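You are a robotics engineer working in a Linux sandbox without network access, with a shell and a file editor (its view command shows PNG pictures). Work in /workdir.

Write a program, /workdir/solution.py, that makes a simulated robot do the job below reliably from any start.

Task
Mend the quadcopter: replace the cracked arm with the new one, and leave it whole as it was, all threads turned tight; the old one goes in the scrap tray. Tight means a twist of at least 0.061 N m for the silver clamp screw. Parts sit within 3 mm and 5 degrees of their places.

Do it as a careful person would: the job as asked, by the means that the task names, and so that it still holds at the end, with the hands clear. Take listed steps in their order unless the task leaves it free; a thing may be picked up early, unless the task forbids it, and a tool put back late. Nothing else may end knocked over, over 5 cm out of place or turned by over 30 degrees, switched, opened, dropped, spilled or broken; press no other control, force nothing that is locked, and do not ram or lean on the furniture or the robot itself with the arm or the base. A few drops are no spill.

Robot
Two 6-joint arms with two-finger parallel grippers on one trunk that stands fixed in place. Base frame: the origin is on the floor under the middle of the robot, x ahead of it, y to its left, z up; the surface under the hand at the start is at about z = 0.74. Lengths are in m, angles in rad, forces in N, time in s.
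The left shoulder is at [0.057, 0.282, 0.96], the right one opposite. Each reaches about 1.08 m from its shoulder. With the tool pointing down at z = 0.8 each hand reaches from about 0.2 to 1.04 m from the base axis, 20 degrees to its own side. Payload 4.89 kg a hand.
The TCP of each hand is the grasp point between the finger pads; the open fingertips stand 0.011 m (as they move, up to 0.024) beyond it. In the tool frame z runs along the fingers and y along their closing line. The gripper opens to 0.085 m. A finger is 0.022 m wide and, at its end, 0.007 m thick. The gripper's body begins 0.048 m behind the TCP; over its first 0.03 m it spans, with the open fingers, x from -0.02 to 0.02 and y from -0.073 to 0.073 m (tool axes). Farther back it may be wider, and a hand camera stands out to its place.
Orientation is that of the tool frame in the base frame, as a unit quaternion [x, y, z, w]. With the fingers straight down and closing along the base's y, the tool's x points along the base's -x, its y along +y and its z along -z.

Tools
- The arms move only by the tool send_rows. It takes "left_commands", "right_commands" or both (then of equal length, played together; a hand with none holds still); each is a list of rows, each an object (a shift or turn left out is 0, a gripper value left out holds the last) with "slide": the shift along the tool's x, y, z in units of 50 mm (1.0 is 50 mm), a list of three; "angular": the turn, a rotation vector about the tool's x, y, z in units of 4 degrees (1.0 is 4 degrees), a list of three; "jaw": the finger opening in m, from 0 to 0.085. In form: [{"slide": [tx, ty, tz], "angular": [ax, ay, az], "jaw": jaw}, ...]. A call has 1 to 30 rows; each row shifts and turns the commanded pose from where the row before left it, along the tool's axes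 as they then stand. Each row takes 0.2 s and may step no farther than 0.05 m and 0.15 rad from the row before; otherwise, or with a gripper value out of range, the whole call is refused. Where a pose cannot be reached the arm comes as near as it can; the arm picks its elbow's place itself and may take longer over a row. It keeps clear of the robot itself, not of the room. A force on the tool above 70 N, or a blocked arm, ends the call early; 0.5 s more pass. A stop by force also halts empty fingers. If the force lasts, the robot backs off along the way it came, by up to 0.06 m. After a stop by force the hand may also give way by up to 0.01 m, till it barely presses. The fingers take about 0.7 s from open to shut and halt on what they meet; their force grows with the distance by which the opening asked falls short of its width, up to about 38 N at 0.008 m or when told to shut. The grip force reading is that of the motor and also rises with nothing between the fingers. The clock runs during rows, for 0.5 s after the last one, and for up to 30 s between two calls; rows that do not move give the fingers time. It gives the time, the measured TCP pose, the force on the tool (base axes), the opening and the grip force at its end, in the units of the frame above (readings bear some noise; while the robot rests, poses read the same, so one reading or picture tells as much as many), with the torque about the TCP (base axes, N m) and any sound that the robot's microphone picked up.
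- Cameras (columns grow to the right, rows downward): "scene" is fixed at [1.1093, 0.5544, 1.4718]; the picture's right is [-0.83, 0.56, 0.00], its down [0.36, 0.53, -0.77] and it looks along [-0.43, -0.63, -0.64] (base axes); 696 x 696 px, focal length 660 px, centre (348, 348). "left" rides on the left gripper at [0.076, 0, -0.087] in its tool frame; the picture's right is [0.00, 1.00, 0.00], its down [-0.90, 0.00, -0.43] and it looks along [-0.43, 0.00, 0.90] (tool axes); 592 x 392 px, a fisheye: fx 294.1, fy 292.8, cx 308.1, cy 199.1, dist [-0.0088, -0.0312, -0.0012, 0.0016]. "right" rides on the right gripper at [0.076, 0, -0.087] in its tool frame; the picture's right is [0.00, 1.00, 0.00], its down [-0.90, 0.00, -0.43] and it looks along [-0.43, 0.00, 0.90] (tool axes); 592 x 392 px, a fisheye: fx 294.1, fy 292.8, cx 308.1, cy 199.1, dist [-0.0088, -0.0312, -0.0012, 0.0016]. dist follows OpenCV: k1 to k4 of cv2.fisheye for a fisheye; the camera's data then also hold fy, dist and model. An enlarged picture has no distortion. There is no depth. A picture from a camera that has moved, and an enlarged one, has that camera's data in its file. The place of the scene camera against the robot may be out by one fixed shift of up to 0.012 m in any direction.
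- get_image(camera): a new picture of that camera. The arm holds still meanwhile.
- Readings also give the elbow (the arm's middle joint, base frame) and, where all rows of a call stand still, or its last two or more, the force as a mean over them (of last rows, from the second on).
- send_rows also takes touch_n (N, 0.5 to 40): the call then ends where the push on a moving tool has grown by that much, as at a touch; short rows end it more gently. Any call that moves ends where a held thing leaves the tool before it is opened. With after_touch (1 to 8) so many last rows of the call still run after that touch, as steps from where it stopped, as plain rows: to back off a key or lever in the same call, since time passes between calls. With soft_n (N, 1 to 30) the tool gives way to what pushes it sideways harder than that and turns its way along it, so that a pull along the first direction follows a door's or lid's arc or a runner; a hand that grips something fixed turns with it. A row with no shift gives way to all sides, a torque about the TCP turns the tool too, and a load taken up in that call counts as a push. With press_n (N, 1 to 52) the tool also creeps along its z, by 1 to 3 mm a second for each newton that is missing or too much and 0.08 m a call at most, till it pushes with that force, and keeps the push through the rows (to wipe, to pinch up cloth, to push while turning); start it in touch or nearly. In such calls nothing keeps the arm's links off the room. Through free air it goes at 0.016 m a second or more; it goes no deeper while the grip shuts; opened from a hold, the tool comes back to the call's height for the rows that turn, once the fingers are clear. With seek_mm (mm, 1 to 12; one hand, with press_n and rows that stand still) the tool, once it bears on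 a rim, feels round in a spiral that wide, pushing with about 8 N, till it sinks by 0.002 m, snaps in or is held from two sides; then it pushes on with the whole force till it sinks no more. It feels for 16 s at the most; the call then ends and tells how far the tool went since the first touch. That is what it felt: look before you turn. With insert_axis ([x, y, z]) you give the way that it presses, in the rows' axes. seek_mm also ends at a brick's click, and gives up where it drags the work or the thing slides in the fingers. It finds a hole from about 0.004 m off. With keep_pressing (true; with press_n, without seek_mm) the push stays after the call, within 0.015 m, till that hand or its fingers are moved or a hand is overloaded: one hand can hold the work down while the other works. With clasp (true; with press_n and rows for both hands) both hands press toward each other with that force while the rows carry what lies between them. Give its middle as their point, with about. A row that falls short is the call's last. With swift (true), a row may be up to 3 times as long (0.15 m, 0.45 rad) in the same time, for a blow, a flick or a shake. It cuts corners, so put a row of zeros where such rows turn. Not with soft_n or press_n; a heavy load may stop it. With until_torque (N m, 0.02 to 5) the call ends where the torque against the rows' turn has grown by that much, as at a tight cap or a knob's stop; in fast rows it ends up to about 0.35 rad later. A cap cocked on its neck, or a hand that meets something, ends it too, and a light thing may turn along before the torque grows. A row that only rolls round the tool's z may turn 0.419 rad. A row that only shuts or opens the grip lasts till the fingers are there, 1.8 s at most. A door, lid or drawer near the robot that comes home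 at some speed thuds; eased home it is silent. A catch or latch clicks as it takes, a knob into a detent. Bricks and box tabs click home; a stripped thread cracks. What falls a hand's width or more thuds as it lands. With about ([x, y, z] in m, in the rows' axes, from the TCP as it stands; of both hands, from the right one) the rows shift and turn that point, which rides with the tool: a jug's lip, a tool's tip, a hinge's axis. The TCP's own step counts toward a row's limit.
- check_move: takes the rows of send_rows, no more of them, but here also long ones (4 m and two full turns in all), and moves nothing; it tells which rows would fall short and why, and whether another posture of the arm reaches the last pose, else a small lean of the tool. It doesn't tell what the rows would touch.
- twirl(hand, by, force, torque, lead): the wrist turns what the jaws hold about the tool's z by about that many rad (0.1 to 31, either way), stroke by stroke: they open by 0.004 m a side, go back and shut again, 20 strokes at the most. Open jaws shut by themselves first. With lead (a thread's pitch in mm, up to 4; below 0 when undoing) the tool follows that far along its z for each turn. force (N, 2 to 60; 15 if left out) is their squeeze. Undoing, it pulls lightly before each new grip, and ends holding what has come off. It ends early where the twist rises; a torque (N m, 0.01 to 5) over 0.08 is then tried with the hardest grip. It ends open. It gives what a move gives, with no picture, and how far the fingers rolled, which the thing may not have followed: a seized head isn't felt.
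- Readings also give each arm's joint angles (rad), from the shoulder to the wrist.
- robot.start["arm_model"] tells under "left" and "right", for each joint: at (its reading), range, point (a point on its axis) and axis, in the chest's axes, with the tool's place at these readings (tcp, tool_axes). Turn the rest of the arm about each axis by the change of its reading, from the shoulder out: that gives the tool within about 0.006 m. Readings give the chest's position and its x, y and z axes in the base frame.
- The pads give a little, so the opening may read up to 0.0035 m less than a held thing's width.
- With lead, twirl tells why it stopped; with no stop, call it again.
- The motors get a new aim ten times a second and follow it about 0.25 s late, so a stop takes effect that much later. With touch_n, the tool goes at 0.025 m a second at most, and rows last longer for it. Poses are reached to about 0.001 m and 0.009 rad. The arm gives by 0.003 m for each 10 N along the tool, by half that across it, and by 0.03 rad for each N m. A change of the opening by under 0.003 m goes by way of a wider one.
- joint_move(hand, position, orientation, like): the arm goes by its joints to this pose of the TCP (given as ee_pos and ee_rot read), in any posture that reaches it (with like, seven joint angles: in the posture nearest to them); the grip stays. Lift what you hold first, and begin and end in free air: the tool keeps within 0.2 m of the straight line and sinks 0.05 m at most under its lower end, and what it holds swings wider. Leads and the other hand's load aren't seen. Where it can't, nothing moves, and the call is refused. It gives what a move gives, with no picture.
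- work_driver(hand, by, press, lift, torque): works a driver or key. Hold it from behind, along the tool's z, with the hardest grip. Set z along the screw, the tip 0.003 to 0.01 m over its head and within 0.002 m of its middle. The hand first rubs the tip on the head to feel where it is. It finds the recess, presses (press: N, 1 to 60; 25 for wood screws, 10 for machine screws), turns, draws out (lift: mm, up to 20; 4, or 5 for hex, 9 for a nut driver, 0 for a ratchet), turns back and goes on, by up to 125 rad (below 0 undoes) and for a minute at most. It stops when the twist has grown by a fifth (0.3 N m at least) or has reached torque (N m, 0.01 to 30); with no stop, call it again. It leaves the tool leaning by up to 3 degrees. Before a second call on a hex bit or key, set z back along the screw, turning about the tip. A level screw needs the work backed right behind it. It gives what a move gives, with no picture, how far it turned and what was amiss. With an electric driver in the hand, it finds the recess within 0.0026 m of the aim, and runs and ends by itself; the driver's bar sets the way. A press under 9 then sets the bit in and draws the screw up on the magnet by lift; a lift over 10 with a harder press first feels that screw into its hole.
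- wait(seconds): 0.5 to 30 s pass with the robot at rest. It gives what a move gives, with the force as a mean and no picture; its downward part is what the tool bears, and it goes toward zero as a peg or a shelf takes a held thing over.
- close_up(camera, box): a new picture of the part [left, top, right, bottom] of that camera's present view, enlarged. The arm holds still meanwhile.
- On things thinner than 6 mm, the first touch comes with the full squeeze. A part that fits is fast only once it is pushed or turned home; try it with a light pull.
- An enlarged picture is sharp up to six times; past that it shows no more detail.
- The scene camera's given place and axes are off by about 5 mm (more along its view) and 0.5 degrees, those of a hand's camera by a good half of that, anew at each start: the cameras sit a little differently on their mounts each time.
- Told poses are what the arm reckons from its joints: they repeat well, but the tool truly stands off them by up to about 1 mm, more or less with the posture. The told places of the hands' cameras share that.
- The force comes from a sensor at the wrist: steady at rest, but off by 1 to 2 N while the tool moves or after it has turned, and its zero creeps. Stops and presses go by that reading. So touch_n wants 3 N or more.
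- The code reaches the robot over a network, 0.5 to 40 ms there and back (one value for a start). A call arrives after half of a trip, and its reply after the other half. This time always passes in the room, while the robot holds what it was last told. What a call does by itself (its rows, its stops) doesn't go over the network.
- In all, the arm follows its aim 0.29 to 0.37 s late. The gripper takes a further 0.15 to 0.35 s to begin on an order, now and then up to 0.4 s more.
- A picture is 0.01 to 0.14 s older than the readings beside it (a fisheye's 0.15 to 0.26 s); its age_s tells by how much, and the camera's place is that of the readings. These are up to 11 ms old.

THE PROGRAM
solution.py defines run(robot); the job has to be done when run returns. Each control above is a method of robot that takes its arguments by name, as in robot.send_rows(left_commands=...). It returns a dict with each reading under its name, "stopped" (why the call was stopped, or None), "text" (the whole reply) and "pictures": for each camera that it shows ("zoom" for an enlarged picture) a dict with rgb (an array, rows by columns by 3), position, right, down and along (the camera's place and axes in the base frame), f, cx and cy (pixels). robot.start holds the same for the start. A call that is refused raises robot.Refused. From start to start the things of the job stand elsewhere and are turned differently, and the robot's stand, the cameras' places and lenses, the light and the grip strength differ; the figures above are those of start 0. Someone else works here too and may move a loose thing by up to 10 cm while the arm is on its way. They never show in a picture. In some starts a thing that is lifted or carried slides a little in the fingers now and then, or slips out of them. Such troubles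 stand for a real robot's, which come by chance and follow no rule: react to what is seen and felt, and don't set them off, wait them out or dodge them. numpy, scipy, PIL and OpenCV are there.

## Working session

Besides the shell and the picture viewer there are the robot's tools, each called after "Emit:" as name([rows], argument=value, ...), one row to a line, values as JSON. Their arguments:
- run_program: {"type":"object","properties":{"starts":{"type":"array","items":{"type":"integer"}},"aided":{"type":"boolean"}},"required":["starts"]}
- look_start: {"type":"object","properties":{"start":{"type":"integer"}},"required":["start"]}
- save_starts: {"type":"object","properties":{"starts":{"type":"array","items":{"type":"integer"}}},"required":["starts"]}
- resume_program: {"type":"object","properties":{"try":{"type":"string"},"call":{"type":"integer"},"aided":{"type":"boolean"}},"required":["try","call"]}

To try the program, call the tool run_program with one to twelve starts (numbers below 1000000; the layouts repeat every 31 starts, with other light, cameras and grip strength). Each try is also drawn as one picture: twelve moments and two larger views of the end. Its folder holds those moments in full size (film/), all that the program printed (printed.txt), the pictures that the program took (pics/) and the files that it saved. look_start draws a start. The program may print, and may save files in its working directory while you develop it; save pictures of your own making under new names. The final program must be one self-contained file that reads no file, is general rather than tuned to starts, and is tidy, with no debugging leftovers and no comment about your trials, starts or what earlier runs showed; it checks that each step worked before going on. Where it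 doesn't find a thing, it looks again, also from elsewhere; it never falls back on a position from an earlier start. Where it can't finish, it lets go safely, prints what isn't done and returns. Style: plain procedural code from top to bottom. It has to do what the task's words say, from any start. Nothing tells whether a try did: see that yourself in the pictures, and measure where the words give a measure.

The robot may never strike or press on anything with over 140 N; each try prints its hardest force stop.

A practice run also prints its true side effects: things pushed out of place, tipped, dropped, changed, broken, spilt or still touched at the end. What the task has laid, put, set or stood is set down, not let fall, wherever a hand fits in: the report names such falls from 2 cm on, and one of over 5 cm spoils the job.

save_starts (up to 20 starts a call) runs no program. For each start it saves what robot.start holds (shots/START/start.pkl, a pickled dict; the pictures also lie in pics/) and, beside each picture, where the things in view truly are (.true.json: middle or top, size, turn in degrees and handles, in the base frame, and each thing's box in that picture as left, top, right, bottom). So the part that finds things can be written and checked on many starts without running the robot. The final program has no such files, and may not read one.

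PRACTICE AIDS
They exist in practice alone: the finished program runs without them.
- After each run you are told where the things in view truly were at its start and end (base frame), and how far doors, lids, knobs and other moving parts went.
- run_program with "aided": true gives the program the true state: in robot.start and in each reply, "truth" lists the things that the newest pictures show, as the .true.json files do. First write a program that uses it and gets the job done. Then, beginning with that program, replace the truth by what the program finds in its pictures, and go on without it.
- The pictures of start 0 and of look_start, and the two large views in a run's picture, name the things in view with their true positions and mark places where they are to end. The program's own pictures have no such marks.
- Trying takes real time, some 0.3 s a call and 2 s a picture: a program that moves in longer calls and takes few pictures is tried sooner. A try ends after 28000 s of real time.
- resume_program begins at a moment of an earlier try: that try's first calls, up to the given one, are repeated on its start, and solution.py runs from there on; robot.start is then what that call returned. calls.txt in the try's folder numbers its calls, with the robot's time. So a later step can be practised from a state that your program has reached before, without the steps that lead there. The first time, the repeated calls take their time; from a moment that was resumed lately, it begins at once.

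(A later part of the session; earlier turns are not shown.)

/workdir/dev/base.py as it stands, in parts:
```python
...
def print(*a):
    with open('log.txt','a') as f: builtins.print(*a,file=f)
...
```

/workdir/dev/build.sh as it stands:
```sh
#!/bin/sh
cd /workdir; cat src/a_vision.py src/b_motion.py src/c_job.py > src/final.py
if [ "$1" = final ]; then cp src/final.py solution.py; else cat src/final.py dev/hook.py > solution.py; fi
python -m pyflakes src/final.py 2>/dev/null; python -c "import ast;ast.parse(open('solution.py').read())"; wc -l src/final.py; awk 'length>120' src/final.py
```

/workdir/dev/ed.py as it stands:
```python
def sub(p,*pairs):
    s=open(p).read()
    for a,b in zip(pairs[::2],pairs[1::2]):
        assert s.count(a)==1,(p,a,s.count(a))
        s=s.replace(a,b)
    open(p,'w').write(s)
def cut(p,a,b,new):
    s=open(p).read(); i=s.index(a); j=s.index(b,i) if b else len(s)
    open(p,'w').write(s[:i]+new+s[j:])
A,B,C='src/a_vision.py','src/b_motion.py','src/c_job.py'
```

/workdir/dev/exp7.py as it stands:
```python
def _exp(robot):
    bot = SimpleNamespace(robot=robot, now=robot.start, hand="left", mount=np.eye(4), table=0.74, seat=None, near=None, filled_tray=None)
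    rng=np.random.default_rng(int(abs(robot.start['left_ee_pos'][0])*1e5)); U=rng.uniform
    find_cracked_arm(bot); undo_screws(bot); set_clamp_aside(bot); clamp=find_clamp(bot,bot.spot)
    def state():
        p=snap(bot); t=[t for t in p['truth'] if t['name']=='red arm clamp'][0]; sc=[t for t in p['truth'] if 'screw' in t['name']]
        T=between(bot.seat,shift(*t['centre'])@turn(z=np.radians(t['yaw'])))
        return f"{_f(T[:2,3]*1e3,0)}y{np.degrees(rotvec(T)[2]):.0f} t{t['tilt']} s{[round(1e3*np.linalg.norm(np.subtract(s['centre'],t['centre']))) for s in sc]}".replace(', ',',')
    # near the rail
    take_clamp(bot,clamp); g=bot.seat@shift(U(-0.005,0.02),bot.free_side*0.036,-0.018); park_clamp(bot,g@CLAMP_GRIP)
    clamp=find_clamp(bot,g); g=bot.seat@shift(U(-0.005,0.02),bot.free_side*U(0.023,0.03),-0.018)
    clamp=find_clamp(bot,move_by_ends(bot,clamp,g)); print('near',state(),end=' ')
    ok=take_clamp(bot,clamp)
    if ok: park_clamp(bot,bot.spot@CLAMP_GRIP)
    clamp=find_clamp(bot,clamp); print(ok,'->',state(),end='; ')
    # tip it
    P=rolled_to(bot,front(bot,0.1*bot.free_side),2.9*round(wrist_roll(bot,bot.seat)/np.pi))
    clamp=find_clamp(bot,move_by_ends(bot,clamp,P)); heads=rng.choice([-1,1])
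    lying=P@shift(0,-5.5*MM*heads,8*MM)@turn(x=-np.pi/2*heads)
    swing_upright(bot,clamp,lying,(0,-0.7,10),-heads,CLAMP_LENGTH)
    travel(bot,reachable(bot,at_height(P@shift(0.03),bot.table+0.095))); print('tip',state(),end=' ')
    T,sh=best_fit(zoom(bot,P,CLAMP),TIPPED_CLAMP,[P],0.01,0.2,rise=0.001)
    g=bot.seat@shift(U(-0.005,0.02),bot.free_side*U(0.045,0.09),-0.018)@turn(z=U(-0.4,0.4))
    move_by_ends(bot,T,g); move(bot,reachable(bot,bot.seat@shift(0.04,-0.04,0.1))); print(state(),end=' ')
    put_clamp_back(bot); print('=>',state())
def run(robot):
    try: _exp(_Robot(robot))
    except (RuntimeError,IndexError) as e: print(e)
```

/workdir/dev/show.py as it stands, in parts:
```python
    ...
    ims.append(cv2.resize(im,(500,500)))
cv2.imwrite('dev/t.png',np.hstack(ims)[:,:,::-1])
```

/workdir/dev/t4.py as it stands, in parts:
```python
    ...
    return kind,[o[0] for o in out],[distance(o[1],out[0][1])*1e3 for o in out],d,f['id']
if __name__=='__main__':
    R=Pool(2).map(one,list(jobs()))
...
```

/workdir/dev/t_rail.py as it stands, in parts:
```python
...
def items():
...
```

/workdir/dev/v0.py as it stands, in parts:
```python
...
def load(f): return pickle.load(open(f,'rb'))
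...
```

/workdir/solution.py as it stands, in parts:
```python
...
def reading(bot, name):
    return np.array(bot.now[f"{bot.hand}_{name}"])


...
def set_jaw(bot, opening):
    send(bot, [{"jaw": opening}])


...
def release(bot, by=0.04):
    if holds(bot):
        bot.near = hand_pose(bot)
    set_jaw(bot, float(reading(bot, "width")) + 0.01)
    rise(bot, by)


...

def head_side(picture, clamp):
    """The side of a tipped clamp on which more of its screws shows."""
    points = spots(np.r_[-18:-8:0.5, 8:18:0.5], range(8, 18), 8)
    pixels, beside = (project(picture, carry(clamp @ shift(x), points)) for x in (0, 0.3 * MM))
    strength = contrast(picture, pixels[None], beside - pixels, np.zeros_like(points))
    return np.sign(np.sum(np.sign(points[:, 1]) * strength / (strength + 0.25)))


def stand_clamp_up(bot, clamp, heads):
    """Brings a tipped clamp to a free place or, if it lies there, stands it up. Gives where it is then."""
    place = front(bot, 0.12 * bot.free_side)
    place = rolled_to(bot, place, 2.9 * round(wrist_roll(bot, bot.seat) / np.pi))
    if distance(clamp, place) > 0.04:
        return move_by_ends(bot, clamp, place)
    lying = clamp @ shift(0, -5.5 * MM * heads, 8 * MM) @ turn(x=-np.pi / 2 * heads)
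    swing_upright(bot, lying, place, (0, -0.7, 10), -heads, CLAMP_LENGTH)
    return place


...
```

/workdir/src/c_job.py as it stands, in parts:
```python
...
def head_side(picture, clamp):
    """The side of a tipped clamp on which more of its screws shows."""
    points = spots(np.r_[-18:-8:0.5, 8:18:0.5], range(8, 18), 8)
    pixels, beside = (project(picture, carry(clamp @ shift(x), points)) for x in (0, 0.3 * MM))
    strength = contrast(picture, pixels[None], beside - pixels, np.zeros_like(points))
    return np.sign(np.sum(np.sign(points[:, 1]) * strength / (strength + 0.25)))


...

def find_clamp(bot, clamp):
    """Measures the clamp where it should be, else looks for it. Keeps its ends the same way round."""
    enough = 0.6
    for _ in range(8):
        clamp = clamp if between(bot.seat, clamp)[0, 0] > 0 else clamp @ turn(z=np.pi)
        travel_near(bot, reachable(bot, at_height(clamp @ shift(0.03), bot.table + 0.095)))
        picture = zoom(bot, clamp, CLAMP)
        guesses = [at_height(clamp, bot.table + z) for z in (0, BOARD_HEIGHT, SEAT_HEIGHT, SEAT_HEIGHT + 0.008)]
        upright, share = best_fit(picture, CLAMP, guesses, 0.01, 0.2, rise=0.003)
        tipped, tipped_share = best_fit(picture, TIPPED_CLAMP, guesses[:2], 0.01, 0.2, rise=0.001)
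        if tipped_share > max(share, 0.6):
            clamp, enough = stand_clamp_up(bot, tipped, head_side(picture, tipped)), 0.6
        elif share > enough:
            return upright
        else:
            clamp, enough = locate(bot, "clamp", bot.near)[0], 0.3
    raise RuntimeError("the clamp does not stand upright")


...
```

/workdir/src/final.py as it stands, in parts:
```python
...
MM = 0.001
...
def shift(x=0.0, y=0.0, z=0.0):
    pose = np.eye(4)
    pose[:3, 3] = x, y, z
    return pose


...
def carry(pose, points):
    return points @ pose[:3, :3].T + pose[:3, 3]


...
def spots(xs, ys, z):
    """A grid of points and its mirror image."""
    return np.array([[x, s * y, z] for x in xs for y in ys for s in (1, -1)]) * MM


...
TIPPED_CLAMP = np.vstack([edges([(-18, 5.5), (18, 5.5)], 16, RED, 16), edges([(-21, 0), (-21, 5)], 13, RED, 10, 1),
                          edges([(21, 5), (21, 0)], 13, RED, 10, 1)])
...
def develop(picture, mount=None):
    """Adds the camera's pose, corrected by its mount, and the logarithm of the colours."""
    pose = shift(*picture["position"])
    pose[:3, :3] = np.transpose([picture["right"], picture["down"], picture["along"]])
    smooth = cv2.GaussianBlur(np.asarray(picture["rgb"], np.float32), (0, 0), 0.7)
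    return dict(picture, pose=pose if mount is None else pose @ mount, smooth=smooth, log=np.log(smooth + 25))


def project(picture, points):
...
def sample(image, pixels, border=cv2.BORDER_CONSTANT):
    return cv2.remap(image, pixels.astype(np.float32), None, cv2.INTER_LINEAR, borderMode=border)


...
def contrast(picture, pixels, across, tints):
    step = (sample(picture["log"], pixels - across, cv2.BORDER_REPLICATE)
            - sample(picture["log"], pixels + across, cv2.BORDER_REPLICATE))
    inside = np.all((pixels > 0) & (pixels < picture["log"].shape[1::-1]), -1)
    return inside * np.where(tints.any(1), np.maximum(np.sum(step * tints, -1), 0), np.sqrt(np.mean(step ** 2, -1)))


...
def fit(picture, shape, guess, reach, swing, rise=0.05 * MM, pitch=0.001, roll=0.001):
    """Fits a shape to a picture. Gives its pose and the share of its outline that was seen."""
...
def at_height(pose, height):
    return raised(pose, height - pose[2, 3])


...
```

Emit:
run_program(starts=[0,3,6,9,11,19,23,27], aided=true)

```text
start 0: the program ran to its end; ended at 494 s after 247 calls; force stops 0; side effects: none; picture: runs/022_start0/film.png
truly, at the start (base frame, m): new arm middle [0.625, 0.044, 0.761], turned -56.0 degrees; red arm clamp middle [0.824, 0.054, 0.769], turned 180.0 degrees; silver clamp screw middle [0.837, 0.054, 0.766], turned -135.0 degrees; silver clamp screw middle [0.811, 0.054, 0.766], turned -135.0 degrees; cracked arm middle [0.783, 0.054, 0.772], turned 180.0 degrees; scrap tray top [0.725, -0.176, 0.744], turned -160.0 degrees; scrap tray middle [0.725, -0.176, 0.755], turned -160.0 degrees
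truly, at the end (base frame, m): new arm middle [0.625, 0.044, 0.761], turned -56.0 degrees; red arm clamp middle [0.824, 0.054, 0.77], turned -179.0 degrees; silver clamp screw middle [0.632, 0.172, 0.743], turned 162.0 degrees; silver clamp screw middle [0.608, 0.169, 0.743], turned 8.0 degrees; cracked arm middle [0.783, 0.053, 0.772], turned -180.0 degrees; scrap tray top [0.725, -0.176, 0.744], turned -160.0 degrees; long-range quadcopter middle [0.893, 0.054, 0.778], turned -134.0 degrees; scrap tray middle [0.725, -0.176, 0.755], turned -160.0 degrees; yellow hex driver middle [1.045, 0.192, 0.815], turned -135.0 degrees; leaflet middle [1.068, -0.144, 0.873], turned -134.0 degrees
near [9 -23]y1 t0 s[16,14] False -> [-1 -70]y1 t0 s[15,16]; tip [200 -100]y1 t90 s[13,13] [10 -81]y-19 t90 s[13,13] => [-0 -0]y0 t180 s[227,246]

start 3: the program ran to its end; ended at 544 s after 272 calls; force stops 0; side effects: none; picture: runs/022_start3/film.png
truly, at the start (base frame, m): new arm middle [0.603, -0.125, 0.761], turned 72.0 degrees; red arm clamp middle [0.859, 0.019, 0.769], turned 180.0 degrees; silver clamp screw middle [0.872, 0.019, 0.766], turned -135.0 degrees; silver clamp screw middle [0.846, 0.019, 0.766], turned -135.0 degrees; cracked arm middle [0.818, 0.019, 0.772], turned 180.0 degrees; scrap tray top [0.796, -0.206, 0.744], turned -130.0 degrees; scrap tray middle [0.796, -0.206, 0.755], turned -130.0 degrees
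truly, at the end (base frame, m): new arm middle [0.603, -0.125, 0.761], turned 72.0 degrees; red arm clamp middle [0.86, 0.018, 0.77], turned -179.0 degrees; silver clamp screw middle [0.702, 0.116, 0.743], turned 6.0 degrees; silver clamp screw middle [0.644, 0.12, 0.753], turned -40.0 degrees; cracked arm middle [0.818, 0.017, 0.772], turned -179.0 degrees; scrap tray top [0.796, -0.206, 0.744], turned -130.0 degrees; long-range quadcopter middle [0.928, 0.019, 0.778], turned -134.0 degrees; scrap tray middle [0.796, -0.206, 0.755], turned -130.0 degrees; yellow hex driver middle [1.08, 0.157, 0.815], turned -135.0 degrees; leaflet middle [1.083, -0.185, 0.873], turned -135.0 degrees
near [-3 -25]y1 t0 s[14,15] False -> [-0 -70]y-0 t0 s[15,15]; tip [199 -100]y-2 t90 s[13,14] [-4 -68]y-9 t90 s[14,13] => [-1 -1]y0 t180 s[188,239]

start 6: the program ran to its end; ended at 474 s after 229 calls; force stops 0; side effects: none; picture: runs/022_start6/film.png
truly, at the start (base frame, m): new arm middle [0.638, 0.006, 0.761], turned -51.0 degrees; red arm clamp middle [0.895, 0.125, 0.769], turned 180.0 degrees; silver clamp screw middle [0.908, 0.125, 0.766], turned -135.0 degrees; silver clamp screw middle [0.882, 0.125, 0.766], turned -135.0 degrees; cracked arm middle [0.854, 0.125, 0.772], turned 180.0 degrees; scrap tray top [0.777, -0.119, 0.744], turned -121.0 degrees; scrap tray middle [0.777, -0.119, 0.755], turned -121.0 degrees
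truly, at the end (base frame, m): new arm middle [0.638, 0.006, 0.761], turned -51.0 degrees; red arm clamp middle [0.895, 0.124, 0.77], turned -180.0 degrees; silver clamp screw middle [0.708, 0.249, 0.743], turned 9.0 degrees; silver clamp screw middle [0.678, 0.261, 0.753], turned -26.0 degrees; cracked arm middle [0.854, 0.124, 0.772], turned 180.0 degrees; scrap tray top [0.777, -0.119, 0.744], turned -121.0 degrees; long-range quadcopter middle [0.964, 0.125, 0.778], turned -135.0 degrees; scrap tray middle [0.777, -0.119, 0.755], turned -121.0 degrees; yellow hex driver middle [1.116, 0.263, 0.815], turned -135.0 degrees; leaflet middle [1.148, -0.077, 0.873], turned -133.0 degrees
near [-4 -27]y1 t0 s[16,14] False -> [0 -69]y1 t0 s[15,16]; tip [200 -100]y9 t90 s[13,14] [-3 -84]y18 t90 s[13,14] => [-1 1]y0 t180 s[227,257]

start 9: the program ran to its end; ended at 461 s after 220 calls; force stops 0; side effects: none; picture: runs/022_start9/film.png
truly, at the start (base frame, m): new arm middle [0.635, -0.092, 0.761], turned 142.0 degrees; red arm clamp middle [0.644, 0.071, 0.769], turned -135.0 degrees; silver clamp screw middle [0.653, 0.08, 0.766], turned -90.0 degrees; silver clamp screw middle [0.635, 0.062, 0.766], turned -90.0 degrees; cracked arm middle [0.615, 0.042, 0.772], turned -135.0 degrees; scrap tray top [0.767, -0.132, 0.744], turned -89.0 degrees; yellow hex driver middle [0.703, 0.325, 0.815], turned -90.0 degrees; long-range quadcopter middle [0.693, 0.12, 0.778], turned -90.0 degrees; leaflet middle [0.954, 0.12, 0.873], turned -88.0 degrees; scrap tray middle [0.767, -0.132, 0.755], turned -89.0 degrees; contact board middle [0.738, 0.595, 0.749], turned 88.0 degrees; white cell collar middle [0.673, 0.595, 0.744], turned -87.0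 degrees
truly, at the end (base frame, m): new arm middle [0.635, -0.092, 0.761], turned 142.0 degrees; red arm clamp middle [0.644, 0.071, 0.77], turned -135.0 degrees; silver clamp screw middle [0.431, 0.011, 0.743], turned 1.0 degrees; silver clamp screw middle [0.41, 0.02, 0.743], turned 146.0 degrees; cracked arm middle [0.616, 0.041, 0.772], turned -134.0 degrees; scrap tray top [0.767, -0.132, 0.744], turned -89.0 degrees; long-range quadcopter middle [0.693, 0.12, 0.778], turned -90.0 degrees; scrap tray middle [0.767, -0.132, 0.755], turned -89.0 degrees; yellow hex driver middle [0.703, 0.325, 0.815], turned -90.0 degrees; leaflet middle [0.954, 0.12, 0.873], turned -88.0 degrees
near [15 -28]y-0 t0 s[14,15] False -> [0 -70]y1 t0 s[15,14]; tip [199 -100]y-66 t90 s[13,14] [14 -81]y18 t90 s[13,13] => [0 -1]y-1 t180 s[223,241]

start 11: the program ran to its end; ended at 522 s after 264 calls; force stops 0; side effects: none; picture: runs/022_start11/film.png
truly, at the start (base frame, m): new arm middle [0.514, -0.175, 0.761], turned -171.0 degrees; red arm clamp middle [0.594, 0.121, 0.769], turned -135.0 degrees; silver clamp screw middle [0.603, 0.13, 0.766], turned -90.0 degrees; silver clamp screw middle [0.585, 0.112, 0.766], turned -90.0 degrees; cracked arm middle [0.565, 0.092, 0.772], turned -135.0 degrees; scrap tray top [0.734, -0.09, 0.744], turned -90.0 degrees; yellow hex driver middle [0.653, 0.375, 0.815], turned -90.0 degrees; long-range quadcopter middle [0.643, 0.17, 0.778], turned -90.0 degrees; contact board middle [0.688, 0.645, 0.749], turned 88.0 degrees; white cell collar middle [0.623, 0.645, 0.744], turned -87.0 degrees; leaflet middle [0.907, 0.174, 0.873], turned -88.0 degrees; scrap tray middle [0.734, -0.09, 0.755], turned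 -90.0 degrees
truly, at the end (base frame, m): new arm middle [0.514, -0.175, 0.761], turned -171.0 degrees; red arm clamp middle [0.595, 0.121, 0.77], turned -134.0 degrees; silver clamp screw middle [0.382, 0.062, 0.743], turned -21.0 degrees; silver clamp screw middle [0.355, 0.067, 0.743], turned -5.0 degrees; cracked arm middle [0.566, 0.091, 0.772], turned -135.0 degrees; scrap tray top [0.734, -0.09, 0.744], turned -90.0 degrees; long-range quadcopter middle [0.643, 0.17, 0.778], turned -89.0 degrees; scrap tray middle [0.734, -0.09, 0.755], turned -90.0 degrees; yellow hex driver middle [0.653, 0.375, 0.815], turned -90.0 degrees; leaflet middle [0.907, 0.174, 0.873], turned -88.0 degrees
near [17 -29]y-1 t0 s[16,15] False -> [0 -70]y-1 t0 s[16,14]; tip [201 -99]y-66 t90 s[13,14] [11 -70]y-21 t90 s[13,13] => [-1 -1]y0 t180 s[223,247]

start 19: the program ran to its end; ended at 369 s after 194 calls; force stops 0; side effects: none; picture: runs/022_start19/film.png
truly, at the start (base frame, m): new arm middle [0.619, -0.074, 0.761], turned 16.0 degrees; red arm clamp middle [0.824, -0.016, 0.769], turned 180.0 degrees; silver clamp screw middle [0.837, -0.016, 0.766], turned -135.0 degrees; silver clamp screw middle [0.811, -0.016, 0.766], turned -135.0 degrees; cracked arm middle [0.783, -0.016, 0.772], turned 180.0 degrees; scrap tray top [0.748, -0.249, 0.744], turned -145.0 degrees; scrap tray middle [0.748, -0.249, 0.755], turned -145.0 degrees; long-range quadcopter middle [0.893, -0.016, 0.778], turned -135.0 degrees
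truly, at the end (base frame, m): new arm middle [0.619, -0.074, 0.761], turned 16.0 degrees; red arm clamp middle [0.824, -0.018, 0.77], turned -179.0 degrees; silver clamp screw middle [0.837, -0.017, 0.77], turned 51.0 degrees; silver clamp screw middle [0.811, -0.018, 0.77], turned 29.0 degrees; cracked arm middle [0.783, -0.018, 0.772], turned -179.0 degrees; scrap tray top [0.748, -0.249, 0.744], turned -145.0 degrees; long-range quadcopter middle [0.893, -0.017, 0.778], turned -134.0 degrees; scrap tray middle [0.748, -0.249, 0.755], turned -145.0 degrees; yellow hex driver middle [1.045, 0.121, 0.815], turned -135.0 degrees; leaflet middle [1.048, -0.239, 0.873], turned -134.0 degrees
near [2 -30]y0 t0 s[14,16] False -> [-1 -71]y-1 t0 s[14,16]; tip [33 -76]y-4 t0 s[17,14] [33 -76]y-4 t0 s[17,14] => [0 -0]y0 t0 s[13,13]

start 23: the program ran to its end; ended at 455 s after 223 calls; force stops 0; side effects: none; picture: runs/022_start23/film.png
truly, at the start (base frame, m): new arm middle [0.635, -0.044, 0.761], turned -82.0 degrees; red arm clamp middle [0.859, 0.09, 0.769], turned 180.0 degrees; silver clamp screw middle [0.872, 0.09, 0.766], turned -135.0 degrees; silver clamp screw middle [0.846, 0.09, 0.766], turned -135.0 degrees; cracked arm middle [0.818, 0.09, 0.772], turned 180.0 degrees; scrap tray top [0.774, -0.173, 0.744], turned -120.0 degrees; scrap tray middle [0.774, -0.173, 0.755], turned -120.0 degrees; yellow hex driver middle [1.081, 0.227, 0.815], turned -135.0 degrees; long-range quadcopter middle [0.928, 0.09, 0.778], turned -135.0 degrees
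truly, at the end (base frame, m): new arm middle [0.635, -0.044, 0.761], turned -82.0 degrees; red arm clamp middle [0.859, 0.09, 0.77], turned -179.0 degrees; silver clamp screw middle [0.67, 0.207, 0.743], turned 13.0 degrees; silver clamp screw middle [0.643, 0.204, 0.743], turned 29.0 degrees; cracked arm middle [0.818, 0.089, 0.772], turned -179.0 degrees; scrap tray top [0.774, -0.173, 0.744], turned -120.0 degrees; long-range quadcopter middle [0.929, 0.09, 0.778], turned -135.0 degrees; scrap tray middle [0.774, -0.173, 0.755], turned -120.0 degrees; yellow hex driver middle [1.081, 0.227, 0.815], turned -135.0 degrees; leaflet middle [1.109, -0.116, 0.873], turned -136.0 degrees
near [-5 -29]y-0 t0 s[14,16] False -> [1 -71]y-0 t0 s[15,15]; tip [200 -99]y5 t90 s[14,14] [3 -55]y-0 t90 s[13,14] => [0 -2]y0 t180 s[224,246]

start 27: the program ran to its end; ended at 471 s after 238 calls; force stops 0; side effects: none; picture: runs/022_start27/film.png
truly, at the start (base frame, m): new arm middle [0.736, -0.011, 0.766], turned -177.0 degrees; red arm clamp middle [0.895, 0.125, 0.769], turned 180.0 degrees; cracked arm middle [0.854, 0.125, 0.772], turned 180.0 degrees; scrap tray top [0.818, -0.162, 0.744], turned -135.0 degrees; scrap tray middle [0.818, -0.162, 0.755], turned -135.0 degrees
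truly, at the end (base frame, m): new arm middle [0.736, -0.011, 0.766], turned -177.0 degrees; red arm clamp middle [0.895, 0.125, 0.77], turned -180.0 degrees; silver clamp screw middle [0.709, 0.249, 0.743], turned 9.0 degrees; silver clamp screw middle [0.684, 0.244, 0.743], turned 10.0 degrees; cracked arm middle [0.854, 0.125, 0.772], turned -180.0 degrees; scrap tray top [0.818, -0.162, 0.744], turned -135.0 degrees; long-range quadcopter middle [0.964, 0.125, 0.778], turned -135.0 degrees; scrap tray middle [0.818, -0.162, 0.755], turned -135.0 degrees; leaflet middle [1.16, -0.043, 0.873], turned -134.0 degrees
near [18 -27]y0 t0 s[16,14] False -> [1 -69]y0 t0 s[15,15]; tip [200 -101]y9 t90 s[13,13] [3 -46]y-20 t90 s[13,14] => [1 -0]y-0 t180 s[225,244]
```

```bash
cd /workdir; cat dev/u.py | head -40; cat > dev/tp.py <<'E'
import pickle,glob,cv2,numpy as np,sys
sys.path.insert(0,'src'); from final import *
def fits(run):
    out=[]
    with open(f'runs/{run}/fits.pkl','rb') as f:
        while True:
            try: out.append(pickle.load(f))
            except EOFError: return out
def pic(run,i):
    p=pickle.load(open(f'runs/{run}/k{i:03d}.pkl','rb')); p['rgb']=cv2.imread(f'runs/{run}/k{i:03d}.png')[:,:,::-1].copy()
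    return develop(p,pickle.load(open(f'runs/{run}/cal.pkl','rb'))['mount'])
def cases(pat):
    for r in sorted(glob.glob(f'runs/{pat}_*')):
        run=r[5:]; best={}
        for f in fits(run):
            if f['name'] in('TIPPED_CLAMP','CLAMP') and 'locate' not in f['where'] and (f['id'] not in best or f['share']>best[f['id']]['share']): best[f['id']]=f
        for i,f in best.items():
            if f['name']=='TIPPED_CLAMP' and f['share']>0.6: yield run,i,f
if __name__=='__main__':
    ims=[]
    for run,i,f in cases('022'):
        p=pic(run,i); xs,ys=np.meshgrid(np.arange(-26,26,0.2),np.arange(-22,22,0.2))
        pts=np.stack([xs,ys,np.full_like(xs,8)],-1)*MM
        im=sample(p['rgb'],project(p,carry(f['pose'],pts))).copy()
        cv2.putText(im,f"{run[9:]}:{i} {f['share']:.2f} {head_side(p,f['pose']):.0f}",(2,14),0,0.5,(0,0,255),1); ims.append(im)
    print(len(ims))
    while len(ims)%6: ims.append(ims[0]*0)
    cv2.imwrite('dev/t.png',np.vstack([np.hstack(ims[i:i+6]) for i in range(0,len(ims),6)])[:,:,::-1])
E
python dev/tp.py
```

```text
import sys,pickle,glob,json,time,numpy as np,cv2
sys.path.insert(0,'/workdir/src')
from a_vision import *
from v0 import load,th,sheet,lab
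np.set_printoptions(precision=2,suppress=True,linewidth=170)
def true_pose(t):
    T=shift(*t['centre'])@turn(z=np.radians(t['yaw']))
    n=t['name']
    if 'clamp' in n: return T@shift(0,0,-0.0055)
    if 'arm' in n: return T@turn(y=-np.radians(t['tilt']))@shift(-0.041,0,-0.008)
    if 'tray' in n: return T@shift(0,0,-0.015)
    return T
def diff(A,B):
    d=between(A,B); return np.r_[d[:3,3]*1e3,np.degrees(rotvec(d))]
def draw(pic,shape,pose,im=None,col=(0,255,255)):
    im=np.ascontiguousarray(pic['rgb']).copy() if im is None else im
    pts,n,s=outline(pic,shape,pose)
    for q in project(pic,carry(pose,pts)):
        if np.abs(q).max()<3000: cv2.circle(im,(int(round(q[0]*16)),int(round(q[1]*16))),16,col,-1,cv2.LINE_AA,4)
    return im
def kpic(d,n,cal=True):
    import os
    p=load(f'runs/{d}/k{n:03d}.pkl'); p['rgb']=np.ascontiguousarray(cv2.imread(f'runs/{d}/k{n:03d}.png')[:,:,::-1])
    m=None
    if cal and os.path.exists(f'runs/{d}/cal.pkl') and 'find_cracked' not in p['where'] and 'calibrate' not in p['where'] and n>12 and p['rgb'].shape[0]<690: m=load(f'runs/{d}/cal.pkl')['mount']
    return develop(p,m)
def fits(d):
    out=[]
    with open(f'runs/{d}/fits.pkl','rb') as f:
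        while True:
            try: out.append(pickle.load(f))
            except EOFError: return out
22
```

View /workdir/dev/t.png

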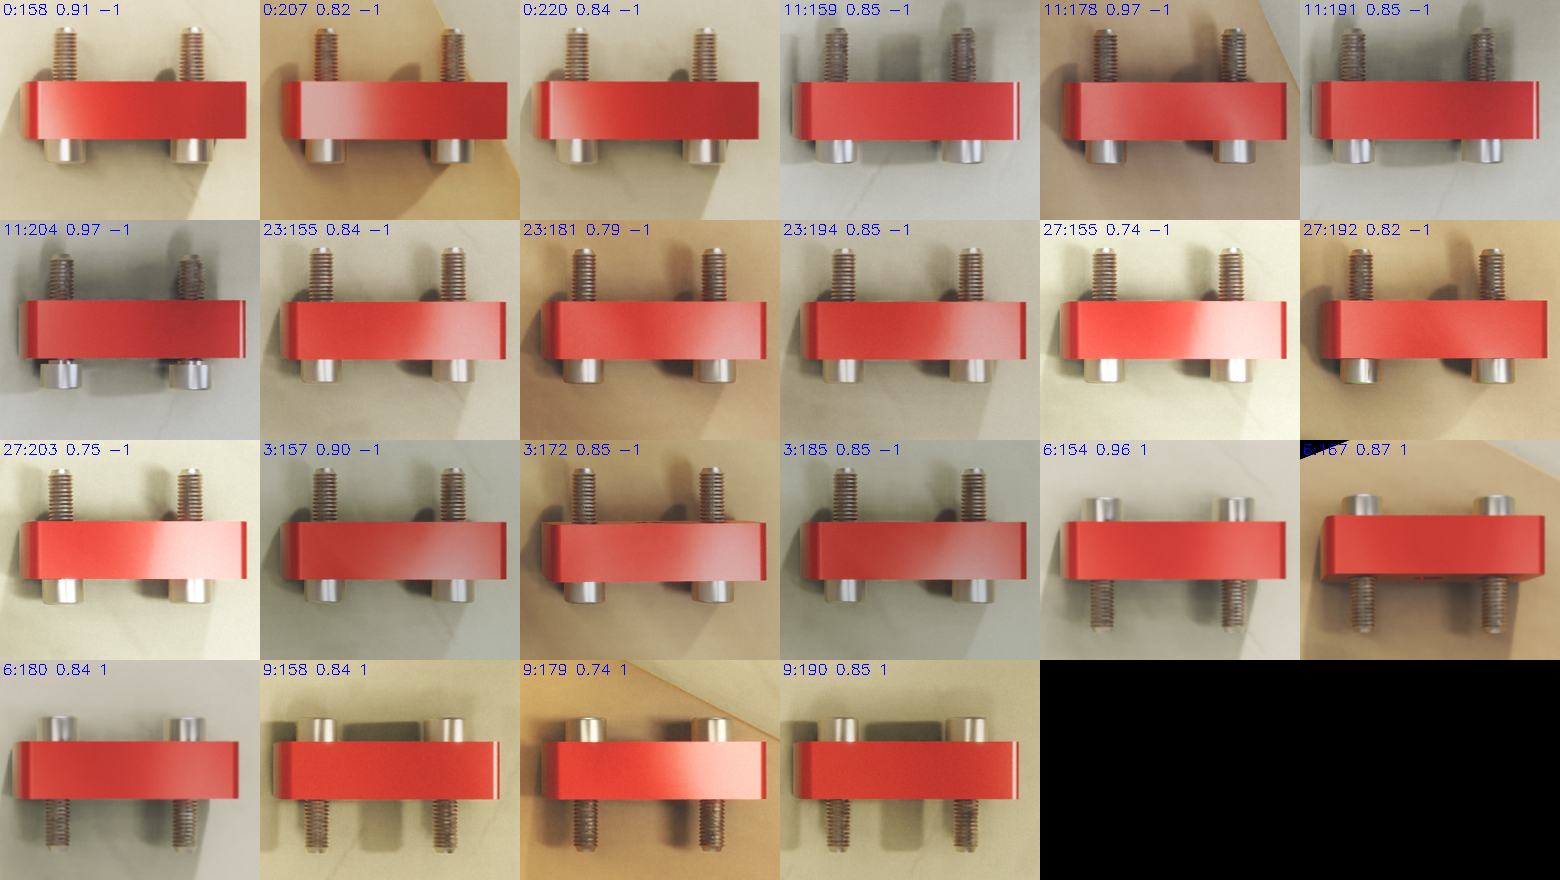

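```bash
cd /workdir; grep "red\[[^]]*\]/[-0-9]*/90" runs/020_start54/log.txt | grep zoom | cut -c1-60 | head -8;  cat > dev/tp2.py <<'E'
import sys; sys.path.insert(0,'dev')
from tp import *
def scores(picture, clamp):
    def stripes(y, *way):
        points = spots(np.r_[-17:-8.9:0.5, 9:17.1:0.5], np.arange(y - 1.5, y + 1.6, 0.25), 10)[::2]
        pixels, beside = (project(picture, carry(clamp @ step, points)) for step in (shift(), shift(*way)))
        return contrast(picture, pixels[None], beside - pixels, np.zeros_like(points)).mean()
    ys=np.r_[-22:-7, 8:23]
    return ys,np.array([stripes(y, 0.3 * MM, 0) - stripes(y, 0, 0.3 * MM) for y in ys])
def rep(tag,p,T):
    ys,s=scores(p,T); print(tag,ys[s.argmax()],np.round([s[ys<0].max(),s[ys>0].max()],3))
for run,i,f in cases('022'): rep(f'{run}:{i} want {-head_side(pic(run,i),f["pose"])}',pic(run,i),f['pose'])
ims=[]
for f in fits('020_start54'):
    if f['name']=='CLAMP' and 'locate' not in f['where'] and 'find_clamp' in f['where']:
        p=pic('020_start54',f['id']); T,s=fit(p,TIPPED_CLAMP,at_height(f['guess'],0.746),0.01,0.2,rise=0.001)
        if s>0.6 and abs(f['guess'][2,3]-0.746)<0.002:
            rep(f"54:{f['id']} {s:.2f}",p,T)
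            xs,ys=np.meshgrid(np.arange(-26,26,0.2),np.arange(-26,26,0.2)); pts=np.stack([xs,ys,np.full_like(xs,8)],-1)*MM
            ims.append(sample(p['rgb'],project(p,carry(T,pts))))
if ims: cv2.imwrite('dev/t.png',np.hstack(ims[:5])[:,:,::-1])
E
python dev/tp2.py
```

```text
253 measure_seat/measure/zoom PIC left TRUTH new[819 90 772]
254 is_seated/measure/zoom PIC left TRUTH new[819 90 772]/-1
256 put_clamp_back/find_clamp/zoom PIC left TRUTH new[819 90
259 find_clamp/locate/zoom PIC left TRUTH new[819 90 772]/-1
260 find_clamp/locate/zoom PIC left TRUTH new[819 90 772]/-1
262 put_clamp_back/find_clamp/zoom PIC left TRUTH new[819 90
271 measure_seat/measure/zoom PIC left TRUTH new[819 90 772]
272 is_seated/measure/zoom PIC left TRUTH new[819 90 772]/-1
022_start0:158 want 1.0 8 [0.043 0.111]
022_start0:207 want 1.0 8 [0.061 0.122]
022_start0:220 want 1.0 8 [0.019 0.105]
022_start11:159 want 1.0 8 [0.032 0.082]
022_start11:178 want 1.0 8 [0.048 0.114]
022_start11:191 want 1.0 8 [0.023 0.083]
022_start11:204 want 1.0 9 [0.033 0.091]
022_start23:155 want 1.0 8 [0.034 0.092]
022_start23:181 want 1.0 8 [0.05  0.114]
022_start23:194 want 1.0 8 [0.03  0.095]
022_start27:155 want 1.0 8 [0.031 0.073]
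022_start27:192 want 1.0 8 [0.053 0.113]
022_start27:203 want 1.0 8 [0.031 0.081]
022_start3:157 want 1.0 8 [0.029 0.096]
022_start3:172 want 1.0 8 [0.025 0.111]
022_start3:185 want 1.0 8 [0.024 0.101]
022_start6:154 want -1.0 -8 [0.105 0.038]
022_start6:167 want -1.0 -9 [0.053 0.04 ]
022_start6:180 want -1.0 -8 [0.097 0.026]
022_start9:158 want -1.0 -8 [0.121 0.025]
022_start9:179 want -1.0 -8 [0.135 0.071]
022_start9:190 want -1.0 -8 [0.132 0.032]
54:262 0.82 15 [-0.     0.073]
54:274 0.81 19 [-0.     0.063]
54:280 0.78 19 [-0.     0.063]
54:292 0.87 9 [0.    0.061]
54:298 0.74 8 [0.   0.06]
54:310 0.78 8 [0.    0.074]
54:316 0.78 19 [0.    0.063]
54:328 0.94 8 [0.    0.061]
54:339 0.79 8 [0.001 0.067]
```

View /workdir/dev/t.png

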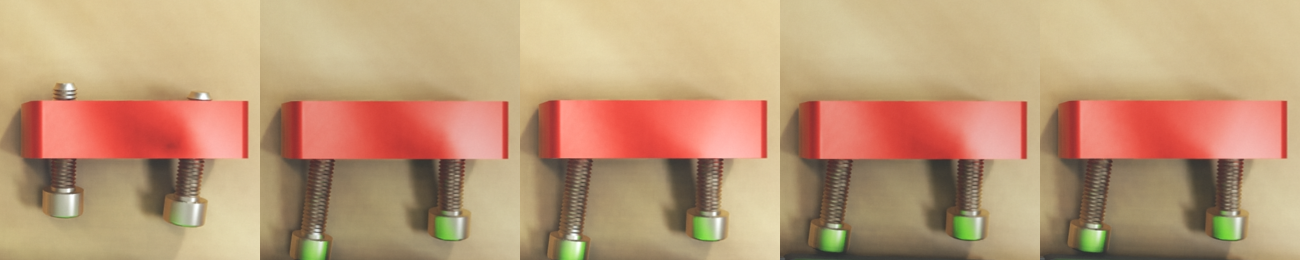

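```bash
cd /workdir; python - <<'E'
import sys; sys.path.insert(0,'dev')
from ed import *
cut(C,'def head_side','def stand_clamp_up','''def head_side(picture, clamp):
    """The side of a tipped clamp with the screws' heads, which shine in stripes along them and have no ribs."""
    def stripes(y, *across):
        points = spots(np.r_[-17:-8.9:0.5, 9:17.1:0.5], y + np.linspace(-1.5, 1.5, 13), 10)[::2]
        pixels, beside = (project(picture, carry(pose, points)) for pose in (clamp, clamp @ shift(*across)))
        return contrast(picture, pixels[None], beside - pixels, np.zeros_like(points)).mean()

    return np.sign(max(np.r_[-22:-7, 8:23], key=lambda y: stripes(y, 0.3 * MM, 0) - stripes(y, 0, 0.3 * MM)))


''')
sub(C,'''    set_jaw(bot, float(reading(bot, "width")) + 0.01)
''','''    set_jaw(bot, min(0.085, float(reading(bot, "width")) + 0.01))
''')
s=open('dev/exp7.py').read()
i=s.index('    # near the rail'); j=s.index('    # tip it')
s=s[:i]+s[j:]
import pickle
keys=[list(map(float,pickle.load(open(f'shots/{n}/start.pkl','rb'))['left_ee_pos'])) for n in (0,11,23)]
s=s.replace('def run(robot):\n',f'_run1=run\ndef run(robot):\n    if min(np.linalg.norm(np.subtract(k,robot.start["left_ee_pos"])) for k in {keys})>0.001: return _run1(robot)\n')
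open('dev/exp8.py','w').write(s); print(keys)
E
dev/build.sh; cat dev/exp8.py >> solution.py
```

```text
[[0.5472, 0.2738, 1.0176], [0.6745, 0.4053, 1.0166], [0.7159, 0.3462, 1.0115]]
1193 src/final.py
```

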